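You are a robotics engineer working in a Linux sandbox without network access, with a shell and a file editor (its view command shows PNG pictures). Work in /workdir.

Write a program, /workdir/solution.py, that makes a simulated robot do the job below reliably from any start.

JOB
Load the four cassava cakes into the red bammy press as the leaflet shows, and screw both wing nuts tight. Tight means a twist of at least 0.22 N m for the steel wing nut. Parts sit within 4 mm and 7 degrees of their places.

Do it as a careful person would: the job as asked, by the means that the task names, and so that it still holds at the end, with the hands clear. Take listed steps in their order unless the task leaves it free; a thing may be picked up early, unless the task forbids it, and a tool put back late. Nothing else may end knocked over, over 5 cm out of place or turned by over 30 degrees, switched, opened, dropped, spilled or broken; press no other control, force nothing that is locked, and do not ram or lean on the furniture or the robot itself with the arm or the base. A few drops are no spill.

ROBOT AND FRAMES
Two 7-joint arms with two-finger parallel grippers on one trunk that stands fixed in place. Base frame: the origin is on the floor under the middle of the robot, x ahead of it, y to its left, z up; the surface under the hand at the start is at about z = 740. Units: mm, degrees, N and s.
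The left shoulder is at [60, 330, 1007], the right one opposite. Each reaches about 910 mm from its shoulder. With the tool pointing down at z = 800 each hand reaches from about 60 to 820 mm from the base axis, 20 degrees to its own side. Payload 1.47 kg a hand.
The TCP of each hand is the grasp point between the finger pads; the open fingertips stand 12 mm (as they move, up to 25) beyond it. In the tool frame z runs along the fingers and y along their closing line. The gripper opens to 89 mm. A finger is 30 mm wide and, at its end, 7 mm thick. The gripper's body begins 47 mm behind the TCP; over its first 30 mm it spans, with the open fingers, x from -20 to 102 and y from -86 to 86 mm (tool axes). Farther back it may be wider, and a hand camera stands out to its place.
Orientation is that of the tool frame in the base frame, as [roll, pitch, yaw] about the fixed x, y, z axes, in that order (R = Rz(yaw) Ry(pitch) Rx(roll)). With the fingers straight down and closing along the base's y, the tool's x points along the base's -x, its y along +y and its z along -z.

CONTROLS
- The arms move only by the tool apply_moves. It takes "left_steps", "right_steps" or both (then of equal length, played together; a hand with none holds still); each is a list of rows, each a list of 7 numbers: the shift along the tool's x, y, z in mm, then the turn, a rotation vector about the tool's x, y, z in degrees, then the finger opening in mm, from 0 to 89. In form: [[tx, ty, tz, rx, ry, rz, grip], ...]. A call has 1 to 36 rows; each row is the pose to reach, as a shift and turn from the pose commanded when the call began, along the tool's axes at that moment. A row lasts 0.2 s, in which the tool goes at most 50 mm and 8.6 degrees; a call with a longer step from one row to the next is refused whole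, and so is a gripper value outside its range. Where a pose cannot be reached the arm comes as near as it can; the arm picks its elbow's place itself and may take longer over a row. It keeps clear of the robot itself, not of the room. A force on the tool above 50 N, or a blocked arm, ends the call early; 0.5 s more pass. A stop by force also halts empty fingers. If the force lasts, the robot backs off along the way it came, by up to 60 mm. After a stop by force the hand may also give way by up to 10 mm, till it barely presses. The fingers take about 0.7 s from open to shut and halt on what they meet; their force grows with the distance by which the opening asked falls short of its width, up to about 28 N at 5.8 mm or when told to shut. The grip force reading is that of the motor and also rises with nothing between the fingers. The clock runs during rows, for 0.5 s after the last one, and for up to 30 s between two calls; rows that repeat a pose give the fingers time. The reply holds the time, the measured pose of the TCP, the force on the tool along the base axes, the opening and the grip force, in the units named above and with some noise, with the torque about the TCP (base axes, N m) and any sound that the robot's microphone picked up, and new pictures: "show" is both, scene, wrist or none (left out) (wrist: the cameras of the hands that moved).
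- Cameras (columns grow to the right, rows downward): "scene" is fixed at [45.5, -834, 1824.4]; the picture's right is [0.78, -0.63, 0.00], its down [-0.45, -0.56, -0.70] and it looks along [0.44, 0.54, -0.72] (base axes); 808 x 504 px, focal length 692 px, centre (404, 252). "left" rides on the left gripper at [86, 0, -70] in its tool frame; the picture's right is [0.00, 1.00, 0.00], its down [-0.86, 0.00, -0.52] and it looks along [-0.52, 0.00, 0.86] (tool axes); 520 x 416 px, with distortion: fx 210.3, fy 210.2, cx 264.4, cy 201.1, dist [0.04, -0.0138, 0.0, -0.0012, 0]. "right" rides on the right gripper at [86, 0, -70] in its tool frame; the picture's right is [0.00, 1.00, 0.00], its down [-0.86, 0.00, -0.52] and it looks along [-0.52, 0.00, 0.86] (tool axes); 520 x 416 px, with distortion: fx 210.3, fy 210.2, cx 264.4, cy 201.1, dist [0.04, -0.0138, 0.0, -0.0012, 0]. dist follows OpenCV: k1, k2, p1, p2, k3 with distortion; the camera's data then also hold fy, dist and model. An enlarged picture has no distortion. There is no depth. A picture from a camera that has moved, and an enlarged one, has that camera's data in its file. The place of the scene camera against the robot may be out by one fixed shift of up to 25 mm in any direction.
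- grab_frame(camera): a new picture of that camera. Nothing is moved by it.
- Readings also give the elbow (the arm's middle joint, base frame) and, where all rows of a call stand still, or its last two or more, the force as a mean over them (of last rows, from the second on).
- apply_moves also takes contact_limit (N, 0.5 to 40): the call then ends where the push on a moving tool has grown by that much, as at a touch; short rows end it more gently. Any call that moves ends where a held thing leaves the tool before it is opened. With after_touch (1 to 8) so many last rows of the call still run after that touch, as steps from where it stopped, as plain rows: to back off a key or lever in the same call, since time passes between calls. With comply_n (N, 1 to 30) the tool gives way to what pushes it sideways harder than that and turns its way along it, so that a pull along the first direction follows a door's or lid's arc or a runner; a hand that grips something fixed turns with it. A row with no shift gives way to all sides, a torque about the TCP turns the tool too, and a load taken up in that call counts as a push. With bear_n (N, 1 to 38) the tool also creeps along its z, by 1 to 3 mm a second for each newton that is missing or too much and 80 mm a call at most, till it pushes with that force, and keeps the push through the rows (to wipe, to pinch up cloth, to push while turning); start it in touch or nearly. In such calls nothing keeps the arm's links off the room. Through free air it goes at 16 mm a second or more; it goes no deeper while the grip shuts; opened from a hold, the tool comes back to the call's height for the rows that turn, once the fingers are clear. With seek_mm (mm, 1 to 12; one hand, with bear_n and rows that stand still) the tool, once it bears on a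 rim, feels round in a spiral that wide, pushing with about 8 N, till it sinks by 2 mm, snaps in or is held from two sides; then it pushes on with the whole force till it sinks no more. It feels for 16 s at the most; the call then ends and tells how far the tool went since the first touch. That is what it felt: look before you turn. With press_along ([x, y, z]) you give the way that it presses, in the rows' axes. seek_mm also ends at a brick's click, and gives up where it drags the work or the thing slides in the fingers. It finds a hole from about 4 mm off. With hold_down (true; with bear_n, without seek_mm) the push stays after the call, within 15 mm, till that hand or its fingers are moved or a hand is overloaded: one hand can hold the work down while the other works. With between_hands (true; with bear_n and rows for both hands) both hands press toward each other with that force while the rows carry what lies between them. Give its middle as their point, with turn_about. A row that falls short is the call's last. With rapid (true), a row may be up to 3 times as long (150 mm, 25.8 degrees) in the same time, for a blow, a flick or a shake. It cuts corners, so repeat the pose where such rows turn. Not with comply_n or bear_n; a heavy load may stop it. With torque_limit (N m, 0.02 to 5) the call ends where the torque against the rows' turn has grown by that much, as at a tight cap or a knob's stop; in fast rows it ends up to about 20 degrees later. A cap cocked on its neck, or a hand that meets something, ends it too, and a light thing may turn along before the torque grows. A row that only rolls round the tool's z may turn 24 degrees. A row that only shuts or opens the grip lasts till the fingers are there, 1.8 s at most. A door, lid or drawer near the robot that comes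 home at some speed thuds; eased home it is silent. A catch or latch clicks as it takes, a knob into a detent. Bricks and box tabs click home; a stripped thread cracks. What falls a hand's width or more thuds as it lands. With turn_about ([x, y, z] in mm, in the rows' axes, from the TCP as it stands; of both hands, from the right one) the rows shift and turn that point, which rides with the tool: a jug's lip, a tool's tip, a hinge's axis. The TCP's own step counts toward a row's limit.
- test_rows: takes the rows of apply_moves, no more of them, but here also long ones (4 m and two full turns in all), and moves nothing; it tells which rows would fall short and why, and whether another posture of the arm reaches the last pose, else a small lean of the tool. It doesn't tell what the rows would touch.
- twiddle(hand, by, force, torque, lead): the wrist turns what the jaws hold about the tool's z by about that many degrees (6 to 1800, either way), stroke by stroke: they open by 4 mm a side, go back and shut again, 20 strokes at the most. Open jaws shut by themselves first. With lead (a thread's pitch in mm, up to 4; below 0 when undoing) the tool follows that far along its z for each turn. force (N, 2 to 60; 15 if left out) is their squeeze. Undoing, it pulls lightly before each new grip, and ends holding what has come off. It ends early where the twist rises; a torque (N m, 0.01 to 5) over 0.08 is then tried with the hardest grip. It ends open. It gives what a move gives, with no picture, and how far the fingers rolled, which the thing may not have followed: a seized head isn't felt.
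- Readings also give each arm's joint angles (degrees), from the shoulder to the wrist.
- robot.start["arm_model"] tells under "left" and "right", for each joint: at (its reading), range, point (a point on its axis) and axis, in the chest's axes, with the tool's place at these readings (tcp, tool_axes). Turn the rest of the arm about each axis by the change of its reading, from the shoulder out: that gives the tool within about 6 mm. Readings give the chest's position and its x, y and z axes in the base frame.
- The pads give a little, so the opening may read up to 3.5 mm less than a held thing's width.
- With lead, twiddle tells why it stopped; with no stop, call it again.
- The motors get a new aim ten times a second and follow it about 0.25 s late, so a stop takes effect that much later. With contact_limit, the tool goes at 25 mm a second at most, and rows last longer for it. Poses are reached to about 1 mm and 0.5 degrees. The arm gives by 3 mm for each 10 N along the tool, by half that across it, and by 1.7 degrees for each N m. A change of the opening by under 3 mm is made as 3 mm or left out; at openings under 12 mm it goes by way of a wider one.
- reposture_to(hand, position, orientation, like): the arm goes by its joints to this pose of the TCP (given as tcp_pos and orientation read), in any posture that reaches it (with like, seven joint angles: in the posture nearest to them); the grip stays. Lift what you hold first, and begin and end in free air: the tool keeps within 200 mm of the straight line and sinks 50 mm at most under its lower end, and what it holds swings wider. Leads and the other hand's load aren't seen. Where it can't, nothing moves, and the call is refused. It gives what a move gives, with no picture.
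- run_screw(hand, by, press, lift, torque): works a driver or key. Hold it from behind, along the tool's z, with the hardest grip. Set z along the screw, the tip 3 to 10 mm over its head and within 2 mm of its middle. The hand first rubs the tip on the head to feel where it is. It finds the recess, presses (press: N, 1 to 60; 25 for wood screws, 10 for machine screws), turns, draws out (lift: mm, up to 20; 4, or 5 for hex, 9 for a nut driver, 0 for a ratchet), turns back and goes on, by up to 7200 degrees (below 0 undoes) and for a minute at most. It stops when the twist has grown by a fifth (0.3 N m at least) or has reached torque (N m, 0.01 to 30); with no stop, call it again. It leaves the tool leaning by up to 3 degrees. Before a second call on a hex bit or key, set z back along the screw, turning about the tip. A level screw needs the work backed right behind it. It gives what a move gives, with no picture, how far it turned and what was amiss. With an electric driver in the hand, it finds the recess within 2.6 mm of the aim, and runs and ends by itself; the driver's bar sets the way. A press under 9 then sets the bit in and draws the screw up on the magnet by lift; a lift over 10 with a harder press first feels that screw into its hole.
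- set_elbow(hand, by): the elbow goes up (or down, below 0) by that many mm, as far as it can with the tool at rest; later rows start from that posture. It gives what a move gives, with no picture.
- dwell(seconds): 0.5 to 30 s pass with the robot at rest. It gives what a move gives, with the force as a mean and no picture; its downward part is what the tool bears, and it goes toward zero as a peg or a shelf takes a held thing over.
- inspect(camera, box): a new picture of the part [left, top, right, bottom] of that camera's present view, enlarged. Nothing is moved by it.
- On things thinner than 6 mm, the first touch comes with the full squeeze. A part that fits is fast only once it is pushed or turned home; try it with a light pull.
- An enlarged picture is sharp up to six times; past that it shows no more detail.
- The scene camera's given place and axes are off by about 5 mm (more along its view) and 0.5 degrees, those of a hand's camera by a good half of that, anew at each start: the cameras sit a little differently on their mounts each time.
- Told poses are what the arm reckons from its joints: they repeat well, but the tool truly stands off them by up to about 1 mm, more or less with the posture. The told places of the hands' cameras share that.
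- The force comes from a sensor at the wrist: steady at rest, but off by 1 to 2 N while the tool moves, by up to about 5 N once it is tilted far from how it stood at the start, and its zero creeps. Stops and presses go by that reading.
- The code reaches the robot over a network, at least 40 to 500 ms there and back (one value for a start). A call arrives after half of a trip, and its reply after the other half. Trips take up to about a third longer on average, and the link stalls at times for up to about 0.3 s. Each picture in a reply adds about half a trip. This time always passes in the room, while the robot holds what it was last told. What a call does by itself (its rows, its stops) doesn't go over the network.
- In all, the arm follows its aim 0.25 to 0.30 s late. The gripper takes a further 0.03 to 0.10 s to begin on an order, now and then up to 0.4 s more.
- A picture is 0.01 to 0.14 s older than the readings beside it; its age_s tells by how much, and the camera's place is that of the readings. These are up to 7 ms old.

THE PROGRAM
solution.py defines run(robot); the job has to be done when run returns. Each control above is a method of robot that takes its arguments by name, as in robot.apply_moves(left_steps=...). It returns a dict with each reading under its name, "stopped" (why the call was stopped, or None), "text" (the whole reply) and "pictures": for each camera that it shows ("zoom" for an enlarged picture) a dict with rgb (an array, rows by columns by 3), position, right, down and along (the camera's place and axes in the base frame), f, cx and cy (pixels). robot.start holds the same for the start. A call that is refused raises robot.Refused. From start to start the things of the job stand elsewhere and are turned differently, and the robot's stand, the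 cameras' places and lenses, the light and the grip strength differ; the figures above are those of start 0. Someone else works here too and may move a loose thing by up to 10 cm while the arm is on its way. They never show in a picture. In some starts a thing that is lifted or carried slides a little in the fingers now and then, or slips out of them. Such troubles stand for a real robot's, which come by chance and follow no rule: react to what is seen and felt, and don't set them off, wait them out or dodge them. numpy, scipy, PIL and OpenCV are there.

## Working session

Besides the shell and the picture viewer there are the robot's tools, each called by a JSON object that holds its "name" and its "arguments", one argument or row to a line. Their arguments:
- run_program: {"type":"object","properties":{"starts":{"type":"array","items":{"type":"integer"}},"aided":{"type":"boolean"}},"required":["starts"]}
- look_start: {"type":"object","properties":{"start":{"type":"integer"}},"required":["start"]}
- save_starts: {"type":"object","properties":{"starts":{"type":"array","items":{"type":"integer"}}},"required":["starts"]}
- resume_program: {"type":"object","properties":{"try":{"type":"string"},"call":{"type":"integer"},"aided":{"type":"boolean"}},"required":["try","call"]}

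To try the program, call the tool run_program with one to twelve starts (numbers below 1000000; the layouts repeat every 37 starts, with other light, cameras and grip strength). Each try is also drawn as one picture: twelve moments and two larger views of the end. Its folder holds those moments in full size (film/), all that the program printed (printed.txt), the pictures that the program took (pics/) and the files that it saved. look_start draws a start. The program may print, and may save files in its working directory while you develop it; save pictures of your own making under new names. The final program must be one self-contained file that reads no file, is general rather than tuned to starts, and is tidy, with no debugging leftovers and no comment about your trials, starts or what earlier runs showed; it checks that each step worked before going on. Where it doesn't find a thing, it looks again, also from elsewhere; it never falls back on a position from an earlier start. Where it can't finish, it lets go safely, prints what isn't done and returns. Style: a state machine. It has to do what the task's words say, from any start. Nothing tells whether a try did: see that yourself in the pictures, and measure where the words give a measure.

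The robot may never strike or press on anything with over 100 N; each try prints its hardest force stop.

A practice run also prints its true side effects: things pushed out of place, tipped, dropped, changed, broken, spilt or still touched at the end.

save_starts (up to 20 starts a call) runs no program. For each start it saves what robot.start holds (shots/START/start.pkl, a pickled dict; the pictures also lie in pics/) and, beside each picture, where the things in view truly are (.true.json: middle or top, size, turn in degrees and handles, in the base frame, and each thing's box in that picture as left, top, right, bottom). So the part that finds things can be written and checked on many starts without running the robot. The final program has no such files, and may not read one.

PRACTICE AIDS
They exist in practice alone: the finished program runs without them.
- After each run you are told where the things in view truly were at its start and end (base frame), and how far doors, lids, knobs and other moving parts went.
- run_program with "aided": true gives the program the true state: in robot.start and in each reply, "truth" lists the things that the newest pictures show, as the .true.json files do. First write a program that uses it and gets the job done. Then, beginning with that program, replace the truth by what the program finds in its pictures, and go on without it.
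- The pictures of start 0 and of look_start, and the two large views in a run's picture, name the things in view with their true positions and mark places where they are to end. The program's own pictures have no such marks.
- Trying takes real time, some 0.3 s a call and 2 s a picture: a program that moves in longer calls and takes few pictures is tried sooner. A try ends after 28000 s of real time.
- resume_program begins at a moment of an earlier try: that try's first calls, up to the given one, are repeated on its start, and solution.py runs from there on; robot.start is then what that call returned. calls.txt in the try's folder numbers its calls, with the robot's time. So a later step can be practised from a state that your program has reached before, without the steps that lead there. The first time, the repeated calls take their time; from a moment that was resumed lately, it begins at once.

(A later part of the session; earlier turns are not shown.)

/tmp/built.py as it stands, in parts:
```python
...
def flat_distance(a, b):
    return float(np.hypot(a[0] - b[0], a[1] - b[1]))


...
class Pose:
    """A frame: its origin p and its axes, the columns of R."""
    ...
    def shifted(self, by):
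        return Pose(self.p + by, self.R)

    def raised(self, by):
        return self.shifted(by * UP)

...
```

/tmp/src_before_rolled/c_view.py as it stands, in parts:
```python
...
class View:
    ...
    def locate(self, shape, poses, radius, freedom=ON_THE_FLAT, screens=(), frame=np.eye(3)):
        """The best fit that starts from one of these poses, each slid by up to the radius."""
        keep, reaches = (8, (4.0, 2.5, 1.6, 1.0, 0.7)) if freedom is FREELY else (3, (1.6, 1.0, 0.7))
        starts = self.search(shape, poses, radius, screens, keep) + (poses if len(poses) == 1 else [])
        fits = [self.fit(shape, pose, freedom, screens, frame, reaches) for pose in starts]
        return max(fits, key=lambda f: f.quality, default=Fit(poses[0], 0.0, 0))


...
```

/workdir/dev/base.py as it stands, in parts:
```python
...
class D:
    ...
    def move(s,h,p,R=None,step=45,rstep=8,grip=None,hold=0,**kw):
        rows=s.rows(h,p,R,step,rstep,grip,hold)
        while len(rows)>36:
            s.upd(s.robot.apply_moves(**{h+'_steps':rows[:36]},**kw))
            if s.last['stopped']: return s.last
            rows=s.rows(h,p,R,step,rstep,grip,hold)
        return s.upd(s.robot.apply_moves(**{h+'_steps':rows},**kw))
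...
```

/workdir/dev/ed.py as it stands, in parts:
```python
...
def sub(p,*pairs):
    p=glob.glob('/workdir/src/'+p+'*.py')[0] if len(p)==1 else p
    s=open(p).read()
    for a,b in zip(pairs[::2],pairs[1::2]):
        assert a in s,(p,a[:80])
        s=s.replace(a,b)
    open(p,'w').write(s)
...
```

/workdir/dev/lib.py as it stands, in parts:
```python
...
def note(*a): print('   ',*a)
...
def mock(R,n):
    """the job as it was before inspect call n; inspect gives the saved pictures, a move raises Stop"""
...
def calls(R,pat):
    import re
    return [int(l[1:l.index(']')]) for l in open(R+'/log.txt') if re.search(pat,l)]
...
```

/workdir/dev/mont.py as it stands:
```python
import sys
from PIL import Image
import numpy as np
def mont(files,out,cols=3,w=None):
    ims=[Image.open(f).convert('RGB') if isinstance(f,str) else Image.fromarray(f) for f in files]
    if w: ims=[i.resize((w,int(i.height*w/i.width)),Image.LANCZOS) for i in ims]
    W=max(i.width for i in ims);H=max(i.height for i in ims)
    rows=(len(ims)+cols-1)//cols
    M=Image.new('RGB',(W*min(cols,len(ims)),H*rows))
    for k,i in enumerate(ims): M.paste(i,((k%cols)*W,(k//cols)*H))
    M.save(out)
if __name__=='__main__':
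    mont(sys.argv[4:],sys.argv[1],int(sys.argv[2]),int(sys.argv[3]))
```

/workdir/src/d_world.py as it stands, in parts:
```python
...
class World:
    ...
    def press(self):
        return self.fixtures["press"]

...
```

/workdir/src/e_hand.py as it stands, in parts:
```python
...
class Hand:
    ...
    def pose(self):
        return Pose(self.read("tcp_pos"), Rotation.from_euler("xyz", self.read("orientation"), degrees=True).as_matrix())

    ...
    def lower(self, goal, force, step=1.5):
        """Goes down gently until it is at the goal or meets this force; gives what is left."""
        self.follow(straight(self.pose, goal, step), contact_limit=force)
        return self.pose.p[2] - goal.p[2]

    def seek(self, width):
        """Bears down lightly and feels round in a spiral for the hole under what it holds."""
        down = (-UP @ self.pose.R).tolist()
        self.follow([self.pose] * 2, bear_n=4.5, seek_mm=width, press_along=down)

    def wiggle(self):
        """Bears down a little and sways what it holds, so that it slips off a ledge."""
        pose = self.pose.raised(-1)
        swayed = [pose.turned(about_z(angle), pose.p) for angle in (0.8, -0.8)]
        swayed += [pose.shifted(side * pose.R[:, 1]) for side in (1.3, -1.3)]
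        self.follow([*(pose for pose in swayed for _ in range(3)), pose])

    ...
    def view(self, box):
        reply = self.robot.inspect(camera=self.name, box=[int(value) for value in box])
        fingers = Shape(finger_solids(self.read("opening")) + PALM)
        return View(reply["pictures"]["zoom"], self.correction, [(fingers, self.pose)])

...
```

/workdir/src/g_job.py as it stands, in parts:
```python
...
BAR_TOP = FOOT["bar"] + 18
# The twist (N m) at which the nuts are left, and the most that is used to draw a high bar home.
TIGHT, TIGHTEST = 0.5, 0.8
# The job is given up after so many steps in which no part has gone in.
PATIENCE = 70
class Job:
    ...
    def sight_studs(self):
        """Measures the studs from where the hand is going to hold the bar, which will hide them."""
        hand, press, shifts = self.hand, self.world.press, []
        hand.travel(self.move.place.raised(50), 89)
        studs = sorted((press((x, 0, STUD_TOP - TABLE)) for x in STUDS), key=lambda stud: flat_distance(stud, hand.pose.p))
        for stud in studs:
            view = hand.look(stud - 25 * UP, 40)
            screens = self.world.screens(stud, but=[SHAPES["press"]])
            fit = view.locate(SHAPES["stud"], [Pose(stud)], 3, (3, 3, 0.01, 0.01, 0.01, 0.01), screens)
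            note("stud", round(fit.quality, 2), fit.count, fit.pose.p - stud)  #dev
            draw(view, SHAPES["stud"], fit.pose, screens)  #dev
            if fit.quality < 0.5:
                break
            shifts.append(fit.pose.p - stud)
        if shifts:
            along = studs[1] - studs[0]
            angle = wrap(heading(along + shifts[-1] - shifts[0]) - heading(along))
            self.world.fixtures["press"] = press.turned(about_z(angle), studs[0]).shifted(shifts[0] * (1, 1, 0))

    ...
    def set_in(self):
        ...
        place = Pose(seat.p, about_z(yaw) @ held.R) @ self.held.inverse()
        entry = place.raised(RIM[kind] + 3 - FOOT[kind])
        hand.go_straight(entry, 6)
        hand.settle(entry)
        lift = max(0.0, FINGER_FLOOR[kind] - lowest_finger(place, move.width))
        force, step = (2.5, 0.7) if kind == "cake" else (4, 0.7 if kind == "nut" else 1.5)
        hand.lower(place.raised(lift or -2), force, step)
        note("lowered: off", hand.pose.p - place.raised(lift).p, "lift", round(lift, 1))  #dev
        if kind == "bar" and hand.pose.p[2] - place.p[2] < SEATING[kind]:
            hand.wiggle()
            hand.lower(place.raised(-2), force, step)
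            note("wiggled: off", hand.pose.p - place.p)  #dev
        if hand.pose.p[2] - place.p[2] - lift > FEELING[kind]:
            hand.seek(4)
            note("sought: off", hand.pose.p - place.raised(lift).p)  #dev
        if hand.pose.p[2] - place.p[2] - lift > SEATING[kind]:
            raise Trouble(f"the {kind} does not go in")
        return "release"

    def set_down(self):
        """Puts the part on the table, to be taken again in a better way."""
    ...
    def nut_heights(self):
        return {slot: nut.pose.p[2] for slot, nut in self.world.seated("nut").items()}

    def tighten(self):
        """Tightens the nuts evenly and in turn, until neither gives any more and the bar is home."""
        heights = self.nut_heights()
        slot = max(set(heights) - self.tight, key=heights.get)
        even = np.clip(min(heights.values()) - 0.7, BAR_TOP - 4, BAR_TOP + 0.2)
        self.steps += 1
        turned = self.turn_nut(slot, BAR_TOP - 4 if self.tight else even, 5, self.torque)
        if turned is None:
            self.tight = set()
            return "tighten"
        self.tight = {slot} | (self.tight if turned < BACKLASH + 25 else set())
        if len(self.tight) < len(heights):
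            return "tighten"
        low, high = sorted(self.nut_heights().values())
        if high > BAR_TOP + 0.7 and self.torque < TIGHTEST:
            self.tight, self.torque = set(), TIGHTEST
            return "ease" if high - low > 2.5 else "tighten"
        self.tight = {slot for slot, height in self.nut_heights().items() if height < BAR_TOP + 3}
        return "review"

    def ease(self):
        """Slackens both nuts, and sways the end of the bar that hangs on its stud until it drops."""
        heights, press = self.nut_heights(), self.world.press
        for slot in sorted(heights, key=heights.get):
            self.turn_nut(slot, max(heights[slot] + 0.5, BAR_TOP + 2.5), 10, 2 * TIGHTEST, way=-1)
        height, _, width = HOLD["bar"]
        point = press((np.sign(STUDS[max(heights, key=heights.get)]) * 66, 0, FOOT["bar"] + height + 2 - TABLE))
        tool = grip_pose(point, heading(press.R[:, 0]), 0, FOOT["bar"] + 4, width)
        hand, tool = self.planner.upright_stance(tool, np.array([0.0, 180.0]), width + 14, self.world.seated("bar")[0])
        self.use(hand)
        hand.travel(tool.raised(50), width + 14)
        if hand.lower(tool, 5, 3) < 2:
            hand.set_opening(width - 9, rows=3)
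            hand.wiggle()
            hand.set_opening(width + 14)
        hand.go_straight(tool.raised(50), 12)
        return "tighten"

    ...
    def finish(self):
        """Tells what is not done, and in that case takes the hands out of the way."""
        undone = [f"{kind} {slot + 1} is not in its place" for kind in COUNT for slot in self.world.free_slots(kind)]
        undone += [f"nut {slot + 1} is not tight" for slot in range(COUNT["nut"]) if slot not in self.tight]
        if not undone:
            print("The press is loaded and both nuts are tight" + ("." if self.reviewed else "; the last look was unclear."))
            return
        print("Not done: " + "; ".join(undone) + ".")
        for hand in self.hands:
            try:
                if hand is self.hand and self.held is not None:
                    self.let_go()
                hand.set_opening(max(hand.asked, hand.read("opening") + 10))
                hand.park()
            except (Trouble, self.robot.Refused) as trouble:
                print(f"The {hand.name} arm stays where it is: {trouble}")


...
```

```bash
cd /workdir; grep -E "^\[(42[4-9]|43[0-7])\] r" runs/042_start731/log.txt | sed -E 's/the commanded pose.*//' | cut -c1-250; grep -E "calibrated" runs/042_start731/log.txt; grep -h "calibrated" runs/042_*/log.txt | cut -c1-120; python - <<'E'
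from PIL import Image
n=['232','245','251','413','425','448']
ims=[Image.open(f'/workdir/runs/042_start731/dbg/{k}.jpg').convert('RGB') for k in n]
W,H=500,400
o=Image.new('RGB',(3*W,2*H))
for i,im in enumerate(ims): o.paste(im.resize((W,H)),((i%3)*W,(i//3)*H))
o.save('/workdir/view/s731.png')
E
```

```text
[424] r apply 15  t1038 [595.2, 11.7, 914.0] [-179.8, -0.3, 59.2] F [0.3, -0.4, 0.0] op 52.0 52.1 0.1 q [27, 35, 7, 77, -4, 68, -24] 
[425] r inspect [197, 158, 327, 262]
[426] r apply 4  t1041 [592.2, 11.2, 892.5] [-179.9, 0.2, 59.6] F [0.3, -0.4, -0.3] op 52.0 52.1 0.0 q [28, 36, 7, 79, -5, 65, -24] 
[427] r apply 2  t1042 [592.2, 12.8, 892.6] [179.6, 0.1, 60.1] F [0.4, -0.5, 0.0] op 52.0 52.1 0.0 q [28, 36, 7, 79, -5, 65, -24] 
[428] r apply 2  t1044 [591.7, 11.7, 893.3] [-179.9, 0.2, 60.1] F [0.5, -0.5, -0.3] op 52.0 52.5 0.0 q [28, 36, 7, 79, -5, 66, -25] 
[429] r apply 9 {'contact_limit': 5} t1046 [591.9, 11.7, 868.2] [-179.8, -0.3, 59.6] F [0.3, -0.5, 0.0] op 52.0 52.1 0.0 q [27, 37, 7, 82, -5, 62, -24] 
[430] r apply 1  t1048 [592.6, 11.6, 869.0] [180.0, -0.3, 59.6] F [1.5, -1.7, 0.9] op 9.0 18.2 20.5 q [27, 37, 7, 82, -5, 61, -24] 
[431] r apply 8 {'torque_limit': 1.6} t1051 [593.9, 9.2, 867.6] [179.8, 0.1, 131.6] F [3.8, -3.4, -0.3] op 9.0 19.1 24.2 q [18, 38, 20, 81, -14, 62, -91] 
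[432] r apply 1  t1053 [594.1, 9.4, 867.6] [179.6, 0.1, 131.7] F [0.4, -0.5, -0.3] op 52.0 51.5 0.1 q [18, 38, 20, 82, -14, 62, -91] 
[433] r apply 9 {'torque_limit': 1.6} t1056 [591.9, 11.8, 868.6] [-179.6, 0.1, -47.4] F [0.1, -0.5, -0.2] op 52.0 51.5 0.1 q [40, 37, -11, 82, 8, 61, 76] 
[434] r apply 1  t1058 [592.4, 12.3, 868.4] [-179.7, 0.1, -48.1] F [1.9, 1.2, 0.4] op 9.0 17.5 22.1 q [40, 37, -11, 82, 8, 62, 76] 
[435] r apply 19 {'torque_limit': 1.6} t1061 [610.2, 21.6, 872.9] [179.6, -4.0, 27.0] F [5.8, 3.0, -0.9] op 9.0 10.9 5.4 q [31, 38, 3, 80, -3, 58, 8] stopped in row 10 (right hand): the force on the tool passed its limit at 55 N (the readings are fro
[436] r apply 1  t1063 [612.4, 21.6, 873.1] [179.8, -3.8, 27.0] F [0.3, -0.5, -0.1] op 22.9 22.8 0.1 q [30, 38, 3, 79, -3, 59, 7] 
[437] r apply 7  t1066 [610.2, 21.4, 938.8] [179.5, -3.4, 27.0] F [0.5, -0.4, -0.2] op 22.9 22.8 0.1 q [31, 36, 3, 73, -3, 68, 7] 
[29] # calibrated right True [ 5.86 -2.57 -2.41 -0.02  0.15  0.09] [ 592.02 -141.01  740.  ]
[36] # calibrated left True [-1.56 -3.    4.16 -0.74 -0.07  0.24] [ 595.21 -142.7   740.  ]
[29] # calibrated right True [-0.02 -0.34  0.05  0.34 -0.09 -0.07] [ 628.16 -247.68  740.  ]
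[36] # calibrated left True [ 1.57  1.45 -3.86 -0.08 -0.07 -0.02] [ 627.95 -245.39  740.  ]
[30] # calibrated right True [ 0.49  0.48  0.18 -0.39 -0.06 -0.05] [628.57 -34.89 740.  ]
[37] # calibrated left True [ 2.08  0.36  3.07 -0.08 -0.29  0.  ] [627.6  -34.45 740.  ]
[27] # calibrated right True [ 0.65 -0.8   0.66  0.08 -0.25  0.01] [ 593.51 -283.09  740.  ]
[34] # calibrated left True [-1.22 -0.65 -3.17  0.09  0.03  0.26] [ 592.58 -284.19  740.  ]
[28] # calibrated right True [-2.16  0.45  2.92 -0.15 -0.09  0.  ] [ 628.16 -246.86  740.  ]
[36] # calibrated left True [-0.51 -0.02  6.84  0.03 -0.03 -0.06] [ 628.16 -248.02  740.  ]
[27] # calibrated right True [-1.64  0.6   4.07  0.2  -0.03 -0.03] [ 592.7  -212.05  740.  ]
[34] # calibrated left True [-0.63  0.81  1.24 -0.39  0.31 -0.35] [ 591.09 -211.83  740.  ]
[28] # calibrated right True [-0.92  0.49 -0.81 -0.18  0.31  0.17] [ 628.45 -106.9   740.  ]
[36] # calibrated left True [-0.44  0.08  1.19 -0.04  0.13  0.26] [ 630.76 -105.52  740.  ]
[28] # calibrated right True [-1.74 -1.32  7.68 -0.19 -0.11 -0.06] [ 592.63 -283.22  740.  ]
[36] # calibrated left True [-0.88 -3.9  -1.27 -0.08 -0.04 -0.07] [ 594.4  -283.26  740.  ]
[28] # calibrated right True [ 1.52 -1.52  2.36 -0.15 -0.22 -0.07] [ 592.87 -212.37  740.  ]
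[35] # calibrated left True [ 2.24 -0.78 -2.23 -0.18 -0.1   0.1 ] [ 594.33 -212.36  740.  ]
[29] # calibrated right True [ 5.86 -2.57 -2.41 -0.02  0.15  0.09] [ 592.02 -141.01  740.  ]
[36] # calibrated left True [-1.56 -3.    4.16 -0.74 -0.07  0.24] [ 595.21 -142.7   740.  ]
[28] # calibrated right True [ 1.3  -3.84 -0.15 -0.43  0.25 -0.04] [592.65 -70.77 740.  ]
[36] # calibrated left True [ 0.44 -0.49  0.41  0.17 -0.1   0.3 ] [592.34 -71.09 740.  ]
[27] # calibrated right True [-1.12 -0.86  2.03  0.07 -0.15 -0.02] [ 592.69 -211.38  740.  ]
[34] # calibrated left True [-1.5   1.13 -0.36  0.06  0.08 -0.18] [ 591.65 -211.5   740.  ]
[27] # calibrated right True [ 3.05 -2.84  3.07  0.15  0.16  0.06] [ 593.87 -212.52  740.  ]
[34] # calibrated left True [ 1.97 -1.24 -5.79 -0.05 -0.56  0.11] [ 592.72 -210.93  740.  ]
```

View /workdir/view/s731.png

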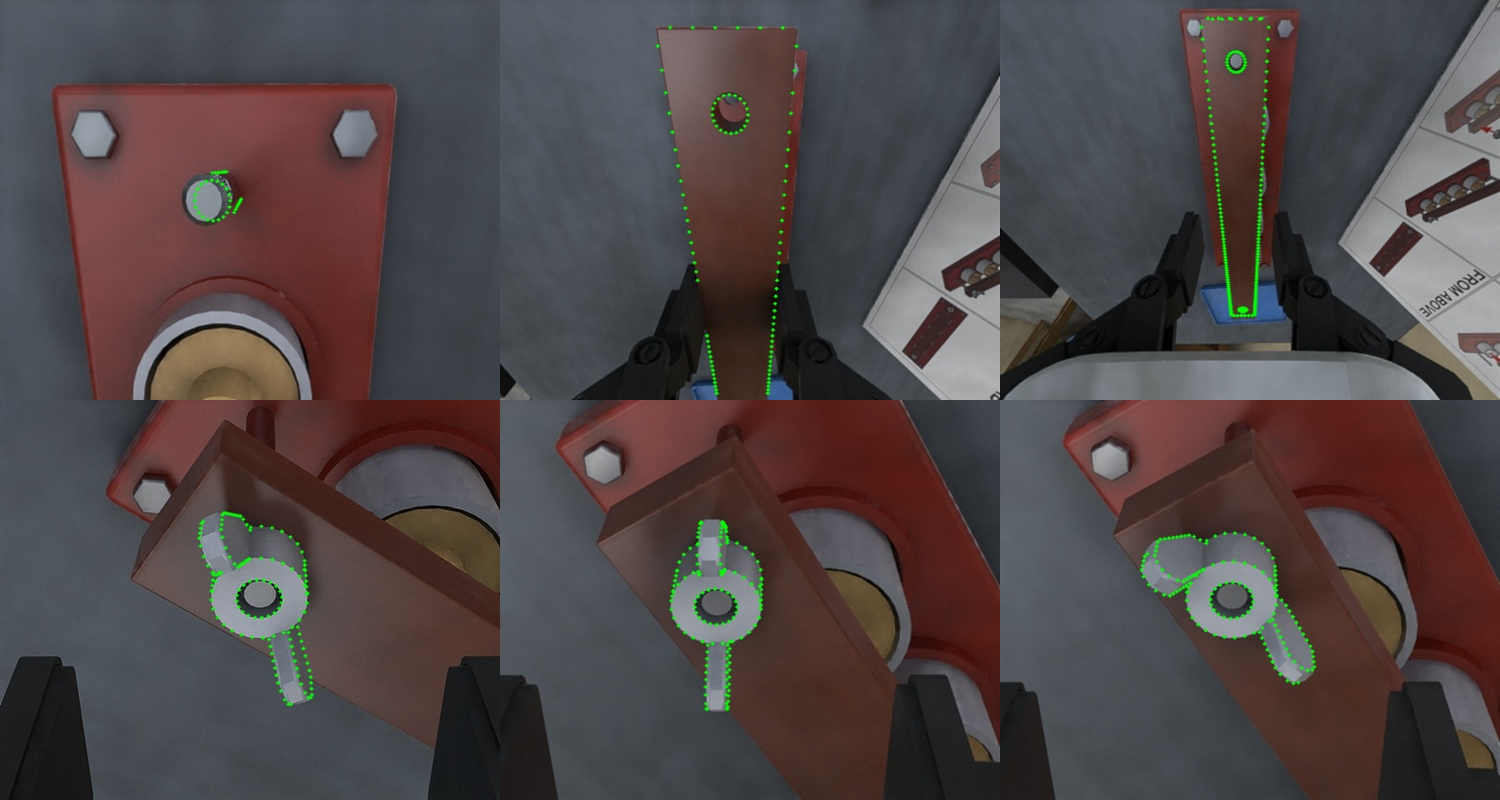

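```bash
cd /workdir; grep -n "def locate" -A16 src/*.py | cut -d- -f3-; sed -n 249,270p src/g_job.py; sed -n 24,65p src/g_job.py; sed -n 128,145p src/g_job.py; cat dev/devsol.py; cat dev/ed.py; grep -E "^\[(44[0-9]|45[0-7])\] r apply" runs/042_start731/log.txt | sed -E 's/the commanded pose.*//' | cut -c1-220
```

```text
src/c_view.py:158:    def locate(self, shape, poses, radius, freedom=ON_THE_FLAT, screens=(), frame=np.eye(3)):
        """The best fit that starts from one of these poses, each slid by up to the radius."""
        keep, reaches = (8, (4.0, 2.5, 1.6, 1.0, 0.7)) if freedom is FREELY else (3, (1.6, 1.0, 0.7))
        starts = self.search(shape, poses, radius, screens, keep) + (poses if len(poses) == 1 else [])
        fits = [self.fit(shape, pose, freedom, screens, frame, reaches) for pose in starts]
        return max(fits, key=lambda f: f.quality, default=Fit(poses[0], 0.0, 0))


def doubled(normals):
    """Directions as double angles, so that an edge matches whichever side is the brighter."""
    return np.c_[normals[:, 0] ** 2 - normals[:, 1] ** 2, 2 * normals[:, 0] * normals[:, 1]]
    def measure_seat(self, view):
        """Where the held part is to sit, as this picture shows its seat, its stud or its ring (None: no ring)."""
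        kind, slot = self.move.part.kind, self.move.slot
        screens = [(SHAPES[kind], self.hand.pose @ self.held)]
        if kind in ("cake", "plunger") and not self.world.sight_ring(view, slot, screens):
            return None
        seat = self.world.slot_pose(kind, slot)
        if kind not in ("ring", "nut"):
            return seat
        shape, start = SHAPES["seat" if kind == "ring" else "stud"], Pose([*seat.p[:2], RIM[kind]])
        screens += [(part.shape, part.pose) for part in self.world.parts if part.slot is not None]
        fit = view.locate(shape, [start], 5, (3, 3, 0.8, 0.01, 0.01, 0.01), screens)
        note("target", round(fit.quality, 2), fit.count, fit.pose.p - start.p)  #dev
        draw(view, shape, fit.pose, screens, True)  #dev
        return seat.shifted(fit.pose.p - start.p) if fit.quality > FAIR_FIT else seat

    def change_goal(self, to_slot):
        move = self.planner.replan(self.move, self.held, to_slot)
        note("new goal", move and (move.slot, move.place.p, round(180 - move.place.lean)))  #dev
        self.move = move or self.move
        return "carry"

class Job:
    """The state machine: each state does one step and gives the name of the next."""

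    def __init__(self, robot):
        self.robot, self.world, readings = robot, World(), dict(robot.start)
        self.hands = [Hand(robot, name, readings, self.world) for name in ("right", "left")]
        self.planner = Planner(self.world, self.hands)
        self.hand, self.move, self.held = self.hands[0], None, None
        self.focus, self.lost, self.wedged = None, None, None
        self.surveys, self.steps, self.misses, self.nudges = 0, 0, 0, 0
        self.run_down, self.tight, self.torque, self.reviewed = set(), set(), TIGHT, False

    def run(self, state="survey"):
        while state:
            stage(self, state)  #dev
            self.steps += 1
            try:
                state = getattr(self, state)() if self.steps < PATIENCE + 20 * (self.held is not None) else None
            except (Trouble, self.robot.Refused, ValueError, LookupError) as trouble:
                print(f"Step '{state}' did not work out: {trouble}")
                note("TROUBLE", trouble)  #dev
                self.misses += 1
                state = "recover" if state != "recover" else "choose" if self.held is None else "let_go"
        self.finish()

    def use(self, hand):
        """Gives this hand the table to itself."""
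        for other in self.hands:
            if other is not hand:
                other.park()
        if hand.winding > (60 if hand is self.hand and self.surveys else 20):
            hand.park()
        self.hand = hand

    def seat(self, part):
        """Books a part as being in its place."""
        self.world.parts = [other for other in self.world.parts
                            if other.slot is not None or np.linalg.norm(other.middle - part.middle) > 15] + [part]
        self.steps, self.nudges, self.planner.spoilt = 0, 0, []

    # Finding

        return "choose"

    def next_kind(self):
        return next((kind for kind in COUNT if self.world.free_slots(kind)), None)

    def choose(self):
        kind = self.next_kind()
        if kind is None:
            return "screw"
        self.move = self.planner.plan(kind) if self.world.loose(kind) else None
        if self.move is None:
            return "survey"
        self.misses = 0
        note("move", self.move.part.kind, self.move.hand.name, self.move.slot, round(self.move.cost), self.move.part.middle, round(self.move.part.pose.lean), "tilt", round(180 - self.move.pick.lean), round(180 - self.move.place.lean))  #dev
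        return "fetch"

    # Moving a part

import sys; sys.path.insert(0,'/workdir/dev')
import harness
from harness import *
sources(globals()); harness.NS=globals()
RESUME=None
ONLY=None
if ONLY:
    Job.next_kind=lambda self: next((k for k in ONLY.split(',') if self.world.free_slots(k)),None)
    Job.screw=lambda self: None
    Job.finish=lambda self: print('left',[k for k in ONLY.split(',') if self.world.free_slots(k)])
def run(robot):
    robot=Spy(robot)
    if RESUME:
        old,state=restore(RESUME)
        fresh=Job.__new__(Job); r=type('R',(),{'start':old.hands[0].readings})(); Job.__init__(fresh,r)
        for k,v in vars(fresh).items():
            if not hasattr(old,k): setattr(old,k,v)
        for h,g in zip(old.hands,fresh.hands):
            h.parking=g.parking
            for k,v in vars(g).items():
                if not hasattr(h,k): setattr(h,k,v)
        for p in old.world.parts:
            if not hasattr(p,'propped'): p.propped=False
        old.run(state)
    else: Job(robot).run()
    print('real',round(time.time()-robot.t0),round(robot.real),'calls',robot.n)
import glob
def sub(p,*pairs):
    p=glob.glob('/workdir/src/'+p+'*.py')[0] if len(p)==1 else p
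    s=open(p).read()
    for a,b in zip(pairs[::2],pairs[1::2]):
        assert a in s,(p,a[:80])
        s=s.replace(a,b)
    open(p,'w').write(s)
def between(p,a,b,new):
    p=glob.glob('/workdir/src/'+p+'*.py')[0]
    s=open(p).read(); i=s.index(a); j=s.index(b,i) if b else len(s)
    open(p,'w').write(s[:i]+new+s[j:])
[440] r apply 4  t1072 [591.8, -293.7, 896.9] [180.0, -0.1, -2.6] F [0.2, -0.3, 0.1] op 52.0 52.1 0.1 q [11, 16, -8, 109, 2, 55, 5] 
[441] r apply 9 {'contact_limit': 5} t1075 [592.1, -294.1, 873.3] [180.0, -0.1, -3.1] F [0.3, -0.5, 0.1] op 52.0 52.1 0.0 q [11, 18, -7, 110, 3, 52, 5] 
[442] r apply 1  t1077 [592.1, -294.1, 873.5] [180.0, -0.1, -3.1] F [0.0, -0.2, 0.5] op 9.0 18.2 20.7 q [11, 18, -7, 110, 3, 52, 5] 
[443] r apply 19 {'torque_limit': 0.8} t1079 [592.0, -294.0, 873.4] [-179.5, 0.0, -28.8] F [2.3, 0.6, 0.1] op 9.0 17.5 19.1 q [13, 18, -10, 110, 4, 52, 29] stopped in row 8 (right hand): the torque grew by the amount ask
[444] r apply 1  t1081 [591.0, -293.8, 873.1] [180.0, -0.1, -29.7] F [0.6, -0.4, -0.1] op 52.0 51.5 0.0 q [14, 18, -11, 110, 4, 52, 31] 
[445] r apply 6  t1083 [591.4, -294.0, 918.0] [180.0, -0.1, -29.7] F [0.5, -0.5, 0.0] op 52.0 51.5 0.1 q [14, 15, -11, 107, 3, 58, 31] 
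[447] r apply 16  t1088 [590.5, 11.7, 915.1] [180.0, -0.2, 60.0] F [0.5, -0.1, 0.2] op 52.0 51.5 0.0 q [25, 35, 10, 78, -6, 68, -24] 
[449] r apply 9  t1092 [593.3, 12.4, 893.5] [179.8, -0.1, 109.5] F [0.2, -0.1, 0.1] op 52.0 51.5 0.1 q [19, 37, 19, 79, -12, 66, -70] 
[450] r apply 2  t1093 [591.1, 11.4, 893.3] [-179.8, 0.3, 110.0] F [0.3, -0.4, -0.1] op 52.0 51.5 0.2 q [19, 37, 19, 79, -13, 66, -70] 
[451] r apply 2  t1094 [592.6, 12.0, 893.5] [179.9, -0.1, 109.4] F [0.2, -0.4, -0.1] op 52.0 51.5 0.1 q [19, 37, 19, 79, -12, 66, -70] 
[452] r apply 9 {'contact_limit': 5} t1097 [592.0, 11.9, 868.3] [179.9, -0.1, 109.5] F [0.2, -0.4, 0.1] op 52.0 51.5 0.1 q [19, 38, 19, 81, -13, 62, -70] 
[453] r apply 1  t1099 [592.9, 12.1, 868.7] [179.8, -0.1, 109.5] F [2.7, 1.1, 0.2] op 9.0 18.2 24.0 q [19, 38, 19, 81, -13, 62, -70] 
[454] r apply 36 {'torque_limit': 0.8} t1101 [593.0, 12.2, 868.6] [-179.9, -0.2, 85.7] F [2.1, -0.3, 0.7] op 9.0 17.5 22.9 q [22, 38, 15, 81, -10, 62, -48] stopped in row 7 (right hand): the torque grew by the amount ask
[455] r apply 1  t1103 [593.0, 12.2, 868.5] [-179.8, -0.3, 84.5] F [0.2, -0.4, 0.1] op 52.0 51.5 0.1 q [22, 38, 14, 81, -10, 62, -46] 
[456] r apply 6  t1105 [592.8, 11.6, 913.8] [-179.8, -0.3, 84.5] F [0.2, -0.4, 0.0] op 52.0 51.5 0.0 q [22, 36, 15, 77, -9, 68, -47] 
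```

```bash
cd /workdir; for d in runs/034_*; do grep -q "== ease" $d/log.txt && { echo $d; grep -E "# turned|== ease|# nut [01] |TROUBLE|wiggled|lowered: off.*bar" $d/log.txt | awk '/turned/||/ease/||/TROUBLE/{printf "%s | ", $0} /# nut/{printf "n%s=%s ", $4, $(NF-3)}' | cut -c1-1100; echo; }; done; ls dev/*.py
```

```text
runs/034_start129
[43] # TROUBLE stopped in row 15 (right hand): the held thing left the tool; the commanded pose is now the measured one | n1=845.78] [341] # turned 2188 of 2183 False | n1=838.72] n0=845.45] [359] # turned 278 of 272 False | n0=843.83] n1=839.73] [372] # turned 338 of 787 True | n1=837.86] n0=844.31] [385] # turned 291 of 2393 True | n0=844.15] n1=837.18] [394] # turned 24 of 339 True | n1=837.77] [396] == ease real 742 | n1=837.86] [431] # turned 1343 of 1337 False | n1=843.09] n0=844.24] [444] # turned 123 of 118 False | n0=844.94] n0=844.39] [485] # turned 1211 of 1206 False | n0=839.79] n1=842.89] [519] # turned 1099 of 1094 False | n1=839.45] n0=840.18] [537] # turned 414 of 413 False | n0=] n0=839.83] [549] # turned 184 of 310 True | n0=838.59] n1=839.11] [559] # turned 26 of 894 True | n1=838.85] 

runs/034_start148
n1=846.43] [340] # turned 2375 of 2369 False | n1=838.05] n0=845.57] [354] # turned 315 of 309 False | n0=844.71] n1=] [363] # turned 114 of 633 True | n1=837.97] n0=844.38] [390] # turned 599 of 2413 True | n0=843.19] n1=837.88] [400] # turned 25 of 540 True | n1=838.44] [402] == ease real 815 | n1=838.29] [439] # turned 1219 of 1214 False | n1=842.13] n0=] [453] # turned 116 of 111 False | n0=842.99] n0=842.77] [484] # turned 746 of 741 False | n0=840.42] n1=842.98] [513] # turned 945 of 939 False | n1=838.72] n0=840.69] [535] # turned 607 of 767 True | n0=838.83] n1=839.37] [544] # turned 60 of 970 True | n1=838.98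] n0=838.91] [556] # turned 26 of 839 True | n0=839.03] 

runs/034_start152
[109] # TROUBLE the cake has left the fingers | n1=845.71] [401] # turned 2168 of 2163 False | n1=839.75] n0=845.87] [415] # turned 400 of 395 False | n0=843.43] n1=838.53] [432] # turned 351 of 439 True | n1=838.45] n0=845.21] [445] # turned 349 of 2654 True | n0=842.85] n1=] [455] # turned 24 of 719 True | n1=] [457] == ease real 893 | n1=838.11] [495] # turned 1269 of 1264 False | n1=842.17] n0=843.63] [502] # turned 0 of -81 False | n0=843.43] n0=843.58] [540] # turned 977 of 972 False | n0=840.03] n1=842.42] [569] # turned 895 of 890 False | n1=839.28] n0=840.43] [587] # turned 451 of 535 True | n0=838.19] n1=839.55] [600] # turned 183 of 1022 True | n1=839.15] n0=838.81] [609] # turned 26 of 809 True | n0=839.25] 

runs/034_start186
n1=846.49] [340] # turned 2394 of 2389 False | n1=837.97] n0=846.74] [362] # turned 649 of 644 False | n0=843.38] n1=837.58] [377] # turned 168 of 167 True | n1=837.72] n0=842.65] [397] # turned 326 of 1915 True | n0=843.23] n1=838.24] [407] # turned 30 of 645 True | n1=837.92] [409] == ease real 750 | n1=837.69] [445] # turned 1377 of 1386 False | n1=843.72] n0=842.66] [464] # turned 313 of 308 False | n0=] n1=843.33] [496] # turned 899 of 902 False | n1=839.79] n0=843.95] [540] # turned 1405 of 1400 False | n0=839.27] n1=] [555] # turned 322 of 527 True | n1=838.67] n0=839.44] [565] # turned 26 of 990 True | n0=839.38] 

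runs/034_start188
[72] # TROUBLE stopped in row 6 (left hand): the held thing left the tool; the commanded pose is now the measured one | n1=846.38] [366] # turned 2361 of 2355 False | n1=838.28] n0=846.58] [389] # turned 605 of 600 False | n0=843.94] n1=839.05] [398] # turned 140 of 590 True | n1=838.67] n0=844.82] [407] # turned 163 of 2540 True | n0=843.59] n1=838.68] [418] # turned 25 of 773 True | n1=838.79] [420] == ease real 747 | n1=837.87] [459] # turned 1325 of 1332 False | n1=842.98] n0=844.27] [466] # turned 0 of -50 False | n0=844.31] n0=844.12] [506] # turned 1136 of 1130 False | n0=840.84] n1=843.36] [539] # turned 930 of 926 False | n1=839.71] n0=840.14] [552] # turned 312 of 327 True | n0=838.78] n1=839.82] [562] # turned 84 of 1100 True | n1=840.13] n0=839.57] [571] # turned 26 of 1027 True | n0=839.02] 

runs/034_start192
[55] # TROUBLE the fingers missed the ring | n0=845.89] [355] # turned 2219 of 2214 False | n0=] n1=] [380] # turned 638 of 633 False | n1=845.22] n0=839.02] [390] # turned 84 of 583 True | n0=837.64] n1=844.89] [407] # turned 418 of 2561 True | n1=843.93] n0=837.95] [417] # turned 24 of 561 True | n0=838.22] [419] == ease real 734 | n0=837.78] [454] # turned 1362 of 1361 False | n0=842.88] n1=843.61] [467] # turned 242 of 237 False | n1=843.91] n1=845.08] [510] # turned 1409 of 1404 False | n1=838.99] n0=843.37] [543] # turned 1178 of 1463 True | n0=838.84] n1=839.53] [553] # turned 82 of 1015 True | n1=840.02] n0=839.09] [563] # turned 25 of 889 True | n0=839.17] 

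runs/034_start195
[57] # TROUBLE stopped in row 14 (right hand): the held thing left the tool; the commanded pose is now the measured one | [260] # TROUBLE stopped in row 5 (right hand): the held thing left the tool; the commanded pose is now the measured one | n0=846.04] [395] # turned 2264 of 2259 False | n0=838.16] n1=846.06] [416] # turned 455 of 449 False | n1=845.42] n0=839.26] [426] # turned 74 of 651 True | n0=838.52] n1=845.49] [444] # turned 441 of 2734 True | n1=843.44] n0=838.94] [454] # turned 26 of 846 True | n0=837.64] [456] == ease real 784 | n0=838.86] [487] # turned 1054 of 1049 False | n0=] n1=843.35] [500] # turned 175 of 170 False | n1=843.84] n1=] [539] # turned 1099 of 1095 False | n1=840.52] n0=841.22] [557] # turned 408 of 404 False | n0=840.09] n1=839.93] [570] # turned 163 of 157 False | n1=839.89] n0=839.76] [585] # turned 171 of 166 False | n0=838.79] n1=840.02] [602] # turned 367 of 556 True | n1=839.55] n0=] [619] # turned 336 of 837 True | n0=838.35] n1=839.62] [628] # turned 25 of 1042 True | n1=838.95] 

runs/034_start79
n1=846.24] [345] # turned 2320 of 2315 False | n1=837.71] n0=845.87] [366] # turned 399 of 394 False | n0=844.62] n1=838.02] [379] # turned 188 of 294 True | n1=838.45] n0=844.47] [396] # turned 355 of 2438 True | n0=843.96] n1=838.02] [406] # turned 24 of 583 True | n1=837.96] [408] == ease real 790 | n1=837.76] [449] # turned 1370 of 1365 False | n1=842.35] n0=843.64] [468] # turned 243 of 238 False | n0=843.86] n0=844.39] [512] # turned 1212 of 1207 False | n0=839.02] n1=842.45] [551] # turned 1188 of 1190 True | n1=839.07] n0=839.39] [569] # turned 430 of 978 True | n0=838.76] n1=839.66] [579] # turned 25 of 1054 True | n1=839.08] 

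runs/034_start85
[40] # TROUBLE stopped in row 8 (left hand): the held thing left the tool; the commanded pose is now the measured one | n1=846.58] [372] # turned 2420 of 2414 False | n1=838.63] n0=846.59] [394] # turned 606 of 601 False | n0=844.34] n1=838.76] [403] # turned 52 of 506 True | n1=838.97] n0=843.81] [420] # turned 376 of 2251 True | n0=842.81] n1=839.45] [430] # turned 25 of 994 True | n1=838.92] [432] == ease real 823 | n1=838.53] [467] # turned 1149 of 1144 False | n1=842.64] n0=] [481] # turned 95 of 90 False | n0=843.48] n0=843.92] [520] # turned 1076 of 1071 False | n0=839.35] n1=842.64] [551] # turned 1009 of 1148 True | n1=839.17] n0=839.55] [560] # turned 80 of 1023 True | n0=839.45] n1=839.26] [569] # turned 26 of 938 True | n1=838.97] 

dev/base.py
dev/build.py
dev/built_040.py
dev/cakestat.py
dev/devsol.py
dev/dimfit.py
dev/drawworld.py
dev/ed.py
dev/exp_cake.py
dev/exp_close.py
dev/exp_grab.py
dev/exp_nut.py
dev/firstlast.py
dev/harness.py
dev/kin.py
dev/lib.py
dev/lint.py
dev/mont.py
dev/nutmap.py
dev/nuttest.py
dev/plantest.py
dev/sets.py
dev/survey_collect.py
dev/surveytest.py
dev/tr.py
dev/vanish.py
dev/vis.py
dev/wedgetest.py
```

```bash
cd /workdir; cat dev/lib.py; python - <<'E'
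import sys; sys.path.insert(0,'dev')
from ed import sub
sub('g',
'''            fit = view.locate(SHAPES["stud"], [Pose(stud)], 3, (3, 3, 0.01, 0.01, 0.01, 0.01), screens)
''','''            fit = view.locate(SHAPES["stud"], [Pose(stud + sum(shifts))], 7 - 4 * len(shifts), (3, 3, 0.01, 0.01, 0.01, 0.01), screens)
''',
'''        if kind == "bar" and hand.pose.p[2] - place.p[2] < SEATING[kind]:
            hand.wiggle()
            hand.lower(place.raised(-2), force, step)
            note("wiggled: off", hand.pose.p - place.p)  #dev
        if hand.pose.p[2] - place.p[2] - lift > FEELING[kind]:
            hand.seek(4)
            note("sought: off", hand.pose.p - place.raised(lift).p)  #dev
''','''        if hand.pose.p[2] - place.p[2] - lift > FEELING[kind]:
            hand.seek(4)
            note("sought: off", hand.pose.p - place.raised(lift).p)  #dev
        if kind == "bar" and hand.pose.p[2] - place.p[2] < 2 * SEATING[kind]:
            hand.wiggle()
            hand.lower(hand.pose.raised(place.p[2] - 2 - hand.pose.p[2]), force, step)
            note("wiggled: off", hand.pose.p - place.p)  #dev
''',
'''        self.tight = {slot} | (self.tight if turned < BACKLASH + 25 else set())
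        if len(self.tight) < len(heights):
            return "tighten"
        low, high = sorted(self.nut_heights().values())
        if high > BAR_TOP + 0.7 and self.torque < TIGHTEST:
            self.tight, self.torque = set(), TIGHTEST
            return "ease" if high - low > 2.5 else "tighten"
        self.tight = {slot for slot, height in self.nut_heights().items() if height < BAR_TOP + 3}
        return "review"
''','''        heights = self.nut_heights()
        if heights[slot] > BAR_TOP + HANGING and self.easings < EASINGS:
            self.tight, self.easings = set(), self.easings + 1
            return "ease"
        self.tight = {slot} | (self.tight if turned < BACKLASH + 25 else set())
        if len(self.tight) < len(heights):
            return "tighten"
        if max(heights.values()) > BAR_TOP + 0.7 and self.torque < TIGHTEST:
            self.tight, self.torque = set(), TIGHTEST
            return "tighten"
        self.tight = {slot for slot, height in heights.items() if height < BAR_TOP + HANGING}
        return "review"
''',
'''max(heights[slot] + 0.5, BAR_TOP + 2.5), 10, 2 * TIGHTEST, way=-1)''','''max(heights[slot] + 0.5, BAR_TOP + 2.5), 5, LOOSENING, way=-1)''',
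'''# The twist (N m) at which the nuts are left, and the most that is used to draw a high bar home.
TIGHT, TIGHTEST = 0.5, 0.8
''','''# The twist (N m) at which the nuts are left, and the most that is used to draw a high bar home or to slacken a nut.
TIGHT, TIGHTEST, LOOSENING = 0.5, 0.8, 1.1
# A nut that gets tight this far over its place shows that the bar hangs on the stud; it is eased down so often.
HANGING, EASINGS = 1.7, 3
''',
'''self.surveys, self.steps, self.misses, self.nudges = 0, 0, 0, 0''','''self.surveys, self.steps, self.misses, self.nudges, self.easings = 0, 0, 0, 0, 0''',
'''f"nut {slot + 1} is not tight"''','''f"nut {slot + 1} is not down and tight"''')
sub('e','''        swayed += [pose.shifted(side * pose.R[:, 1]) for side in (1.3, -1.3)]
''','''        swayed += [pose.shifted(side * pose.R[:, axis]) for axis in (1, 0) for side in (1.3, -1.3)]
''')
E
sed -n '/    def search(self, shape/,/def locate/p' src/c_view.py
```

```text
import glob,json,pickle,sys,time
import numpy as np
from PIL import Image
np.set_printoptions(precision=2,suppress=True,linewidth=200)
for _f in sorted(glob.glob('/workdir/src/*.py')): exec(compile(open(_f).read(),_f,'exec'))
sys.path.insert(0,'/workdir/dev')
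from mont import mont
def load(path):
    path=path[:-4] if path.endswith('.png') else path
    d=json.load(open(path+'.json')); d['rgb']=np.array(Image.open(path+'.png').convert('RGB')); return d
def overlay(v,shape,pose,im=None,col=(0,255,0),k=1,screens=()):
    im=cv2.resize(v.rgb,None,fx=k,fy=k,interpolation=cv2.INTER_CUBIC) if im is None else im
    P,_=v.visible(shape,pose,screens)
    for u in (v.project(pose(P))+.5)*k-.5: cv2.circle(im,(int(u[0]*16),int(u[1]*16)),14,col,-1,cv2.LINE_AA,4)
    return im
import harness; harness.NS=globals()
def zooms(R):
    ns=[int(l[1:l.index(']')]) for l in open(R+'/log.txt') if ' inspect ' in l]
    return dict(zip(ns[::-1],sorted(glob.glob(R+'/pics/*_zoom.png'),key=lambda f:int(os.path.basename(f).split('_')[0]))[::-1]))
def state_before(R,n):
    fs=[f for f in sorted(glob.glob(R+'/st/*.pkl'),key=os.path.getmtime) if int(os.path.basename(f).split('_')[0])<n]
    return harness.restore(fs[-1])[0]
def viewof(R,n,job=None):
    job=job or state_before(R,n); pic=load(zooms(R)[n]); pose=None
    import re
    name=None
    for l in open(R+'/log.txt'):
        k=int(l[1:l.index(']')])
        if k==n and ' inspect ' in l: name=l.split()[1]
    for l in open(R+'/log.txt'):
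        k=int(l[1:l.index(']')])
        m=re.match(r'\[\d+\] '+name+r' .* t\d+ (\[.*?\]) (\[.*?\]) F .* op \S* (\S+) ',l)
        if m and k<n: pose=Pose(eval(m[1]),Rotation.from_euler('xyz',eval(m[2]),degrees=True).as_matrix()); op=float(m[3])
    h=[h for h in job.hands if h.name[0]==name][0]
    v=View(pic,h.correction,[(Shape(finger_solids(op)+PALM),pose)]); v.tool=pose; v.opening=op
    return v
import os
class Stop(Exception): pass
IMS=[]
def note(*a): print('   ',*a)
def draw(v,shape,pose,screens=(),again=False):
    im=overlay(v,shape,pose,IMS.pop() if again and IMS else None,(0,255,255) if again else (0,255,0),1,screens); IMS.append(im)
def readings_at(R,n):
    import re
    out={}
    for l in open(R+'/log.txt'):
        m=re.match(r'\[(\d+)\] ([lr]) .* t\d+ (\[.*?\]) (\[.*?\]) F .* op \S* (\S+) (\S+) q (\[.*?\])',l)
        if m and int(m[1])<n:
            h='left' if m[2]=='l' else 'right'
            out.update({h+'_tcp_pos':eval(m[3]),h+'_orientation':eval(m[4]),h+'_opening':float(m[5]),h+'_gripper_force':float(m[6]),h+'_joint angles':eval(m[7])})
    return out
def mock(R,n):
    """the job as it was before inspect call n; inspect gives the saved pictures, a move raises Stop"""
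    job=state_before(R,n); Z=zooms(R); k=[n]
    class Rb:
        Refused=KeyError
        def inspect(s,**kw):
            if k[0] not in Z: raise Stop()
            k[0]+=1; return {'pictures':{'zoom':load(Z[k[0]-1])}}
        def apply_moves(s,**kw): raise Stop()
    job.robot=Rb()
    for h in job.hands: h.robot=job.robot
    job.hands[0].readings.update(readings_at(R,n))
    return job
def calls(R,pat):
    import re
    return [int(l[1:l.index(']')]) for l in open(R+'/log.txt') if re.search(pat,l)]
def sheet(name,cols=4,w=400):
    ims=[cv2.resize(i,(w,w*4//5),interpolation=cv2.INTER_AREA) for i in IMS]
    while len(ims)%cols: ims.append(ims[0]*0)
    Image.fromarray(np.vstack([np.hstack(ims[i:i+cols]) for i in range(0,len(ims),cols)])).save('/workdir/view/'+name+'.png')
def job_from_log(R,n):
    """a stand-in job (no st/ files): corrections and press from the log, parts from truth.txt"""
    import re,types
    w=World(); hands=[]
    for l in open(R+'/log.txt'):
        m=re.match(r'\[\d+\] # calibrated (\w+) \w+ \[(.*?)\] \[(.*?)\]',l)
        if m: hands.append(types.SimpleNamespace(name=m[1],correction=np.array(m[2].split(),float))); p=np.array(m[3].split(),float)
    w.fixtures['press']=Pose(p,about_z(90.)); w.fixtures['leaflet']=Pose(p+(203,0,0),about_z(-90.))
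    T={int(l.split()[0]):eval(l.split(' ',1)[1]) for l in open(R+'/truth.txt')}
    for k in sorted(T):
        if k>n: break
        for a,c,y,t in T[k]:
            if a=='tray': w.fixtures['tray']=Pose([c[0],c[1],740],about_z(y))
            elif a in COUNT and a!='nut' and all(flat_distance(q.middle,c)>5 for q in w.parts): w.parts.append(Part(a,SHAPES[a].resting(about_z(y if a=='bar' else 0.),c,744 if a=='cake' else 740),9))
    return types.SimpleNamespace(world=w,hands=hands)
    def search(self, shape, poses, radius, screens, keep):
        """Slides each pose over a level disc and gives the best matches of the outline."""
        middle = poses[0](shape.middle)
        step = max(1.0, 1.3 / self.scale(middle), radius / 22)
        grain = cv2.GaussianBlur(self.field("grain"), (0, 0), 0.45 * step * self.scale(middle))
        shifts, matches = disc(radius, step), []
        for pose in poses:
            points, tangents = self.visible(shape, pose, screens)
            if len(points) < 12:
                continue
            thin = slice(None, None, 1 + len(points) // 130)
            points, tangents = pose(points[thin]), tangents[thin] @ pose.R.T
            want = doubled(self.trace(points, tangents)[1]).astype(np.float32)
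            x, y, z = ((shifts @ self.camera.R).T[..., None].astype(np.float32)
                       + self.camera.local(points).T[:, None].astype(np.float32))
            columns, rows = (value / z * self.focal + float(centre) for value, centre in zip((x, y), self.centre))
            scores = cv2.remap(grain, columns, rows, cv2.INTER_LINEAR).reshape(len(shifts), -1) @ want.ravel() / len(want)
            matches.append((scores.max(), pose.shifted(shifts[scores.argmax()])))
        return [pose for _, pose in sorted(matches, key=lambda m: -m[0])[:keep]]

    def fit(self, shape, start, freedom=ON_THE_FLAT, screens=(), frame=np.eye(3), reaches=(1.6, 1.0, 0.7)):
        """Draws the outline onto the picture's edges; freedom counts along the frame's axes."""
        middle, freedom = start(shape.middle), np.array(freedom, float)
        scale = self.scale(middle)

        def moved(x):
            R = turn(frame @ (x[3:] * freedom[3:]))
            return Pose(middle + frame @ (x[:3] * freedom[:3]) + R @ (start.p - middle), R @ start.R)

        x = np.zeros(6)
        for reach in (*reaches, None):
            pose = moved(x)
            points, tangents = self.visible(shape, pose, screens)
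            if len(points) < 12:
                return Fit(pose, 0.0, 0)
            pixels, normals = self.trace(pose(points), tangents @ pose.R.T)
            offsets, good = self.find_edges(pixels, normals, max(2.0, round((reach or 0.7) * scale)))
            if reach is None or good.sum() < 8:
                return Fit(pose, float(np.mean(good & (np.abs(offsets) < max(0.9, 0.4 * scale)))), len(points))
            edges = pixels + offsets[:, None] * normals
            noise = max(0.5, 0.2 * scale)
            for _ in range(4):
                def misses(y):
                    return ((self.project(moved(y)(points[good])) - edges[good]) * normals[good]).sum(1) / noise
                miss = misses(x)
                slopes = np.array([(misses(x + 1e-3 * e) - miss) / 1e-3 for e in np.eye(6)]).T
                weights = 0.25 / (1 + miss ** 2)
                x = x - np.linalg.solve(slopes.T @ (slopes * weights[:, None]) + np.eye(6),
                                        slopes.T @ (miss * weights) + x)

    def locate(self, shape, poses, radius, freedom=ON_THE_FLAT, screens=(), frame=np.eye(3)):
```

```bash
cd /workdir; cat > dev/studtest.py <<'E'
import sys; sys.path.insert(0,'/workdir/dev')
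from lib import *
import lib
rng=np.random.default_rng(0)
lib.note=lambda *a: OUT.append(a)
lib.draw=lambda *a,**k: None
for R in sorted(glob.glob('runs/042_*')+glob.glob('runs/037_*')):
    try: n=calls(R,'# stud')[0]
    except IndexError: continue
    line=[]; ref=None
    for k in range(5):
        OUT=[]
        job=mock(R,n); job.hand=job.move.hand; job.hand.travel=lambda *a,**kw: None
        off=np.zeros(3) if k==0 else np.r_[3.5*np.array([np.cos(a:=rng.uniform(0,7)),np.sin(a)]),0]
        job.world.fixtures['press']=job.world.press.shifted(off)
        try: job.sight_studs()
        except Stop: pass
        p=job.world.press
        if k==0: ref=p; line.append(' '.join(f'q{a[1]}{np.round(a[3][:2],1)}' for a in OUT))
        else: line.append(f'{flat_distance(p.p,ref.p):.1f}')
    print(R[5:],*line)
E
python dev/studtest.py
```

```text
037_start297 q0.93[ 1.3 -1.3] q0.92[ 1.2 -1.6] 0.0 0.0 0.0 0.0
037_start299 q1.0[0.2 2.5] q0.97[0.7 0.7] 0.0 0.0 0.8 0.8
037_start300 q1.0[-0.1  0.5] q0.96[-0.1  1.3] 0.4 0.0 0.0 0.0
037_start301 q1.0[-0.3  2.1] q0.93[-0.4  1.9] 0.0 0.0 0.0 0.0
037_start302 q1.0[ 1.3 -0.7] q0.86[ 1.3 -2.3] 0.2 0.2 0.2 0.2
037_start304 q0.56[1.3 0.9] q0.9[1.2 3.1] 0.7 0.7 0.7 0.7
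037_start306 q0.5[-1. -2.] q0.87[-0.  -0.5] 0.7 0.7 0.7 0.7
037_start308 q1.0[0.1 1. ] q0.89[0.5 2.1] 0.0 0.0 0.0 0.0
037_start309 q1.0[1.4 1.1] q0.96[ 1.4 -1.1] 0.0 0.0 0.0 0.0
037_start311 q1.0[-1.2  1.4] q0.97[-1.1 -2.8] 0.0 0.0 0.6 0.0
037_start313 q1.0[-1.1 -0.4] q0.96[-0.7 -0.8] 0.0 0.0 0.0 0.0
037_start315 q1.0[ 1.  -1.3] q0.98[ 0.7 -3.1] 0.0 0.0 0.0 0.0
042_start427 q0.63[ 1.2 -3.1] q1.0[ 0.3 -5. ] 0.7 0.7 0.7 0.7
042_start465 q1.0[-0.2 -0.1] q0.91[-0.3  0.5] 0.0 0.6 0.0 0.0
042_start503 q1.0[0.1 1.4] q0.91[0.4 2.7] 0.0 0.7 0.0 0.0
042_start541 q1.0[-0.3  1.3] q0.93[-0.3  0.4] 0.0 0.0 0.0 0.0
042_start579 q1.0[ 2.5 -0.1] q0.93[2.4 0.3] 0.0 0.0 0.0 0.0
042_start617 q1.0[-2.8 -1.4] q1.0[-2.5 -3.3] 0.0 0.0 0.0 0.0
042_start655 q1.0[-1.3  0.3] q0.91[-1.4  0. ] 0.0 0.0 0.0 0.0
042_start693 q1.0[-1.6 -0.1] q0.9[-1.3 -0.1] 0.0 0.0 0.0 0.0
042_start731 q0.86[-3.3  1.8] 3.5 3.5 3.5 3.5
042_start769 q1.0[-0.3  0.2] q0.9[-0.2 -1.3] 0.0 0.0 0.0 0.0
042_start807 q1.0[0.9 0.2] q0.91[0.9 0.4] 0.0 0.0 0.0 0.0
042_start845 q0.94[ 0.4 -1.8] q0.89[ 0.2 -1.7] 0.0 0.0 0.0 0.0
```

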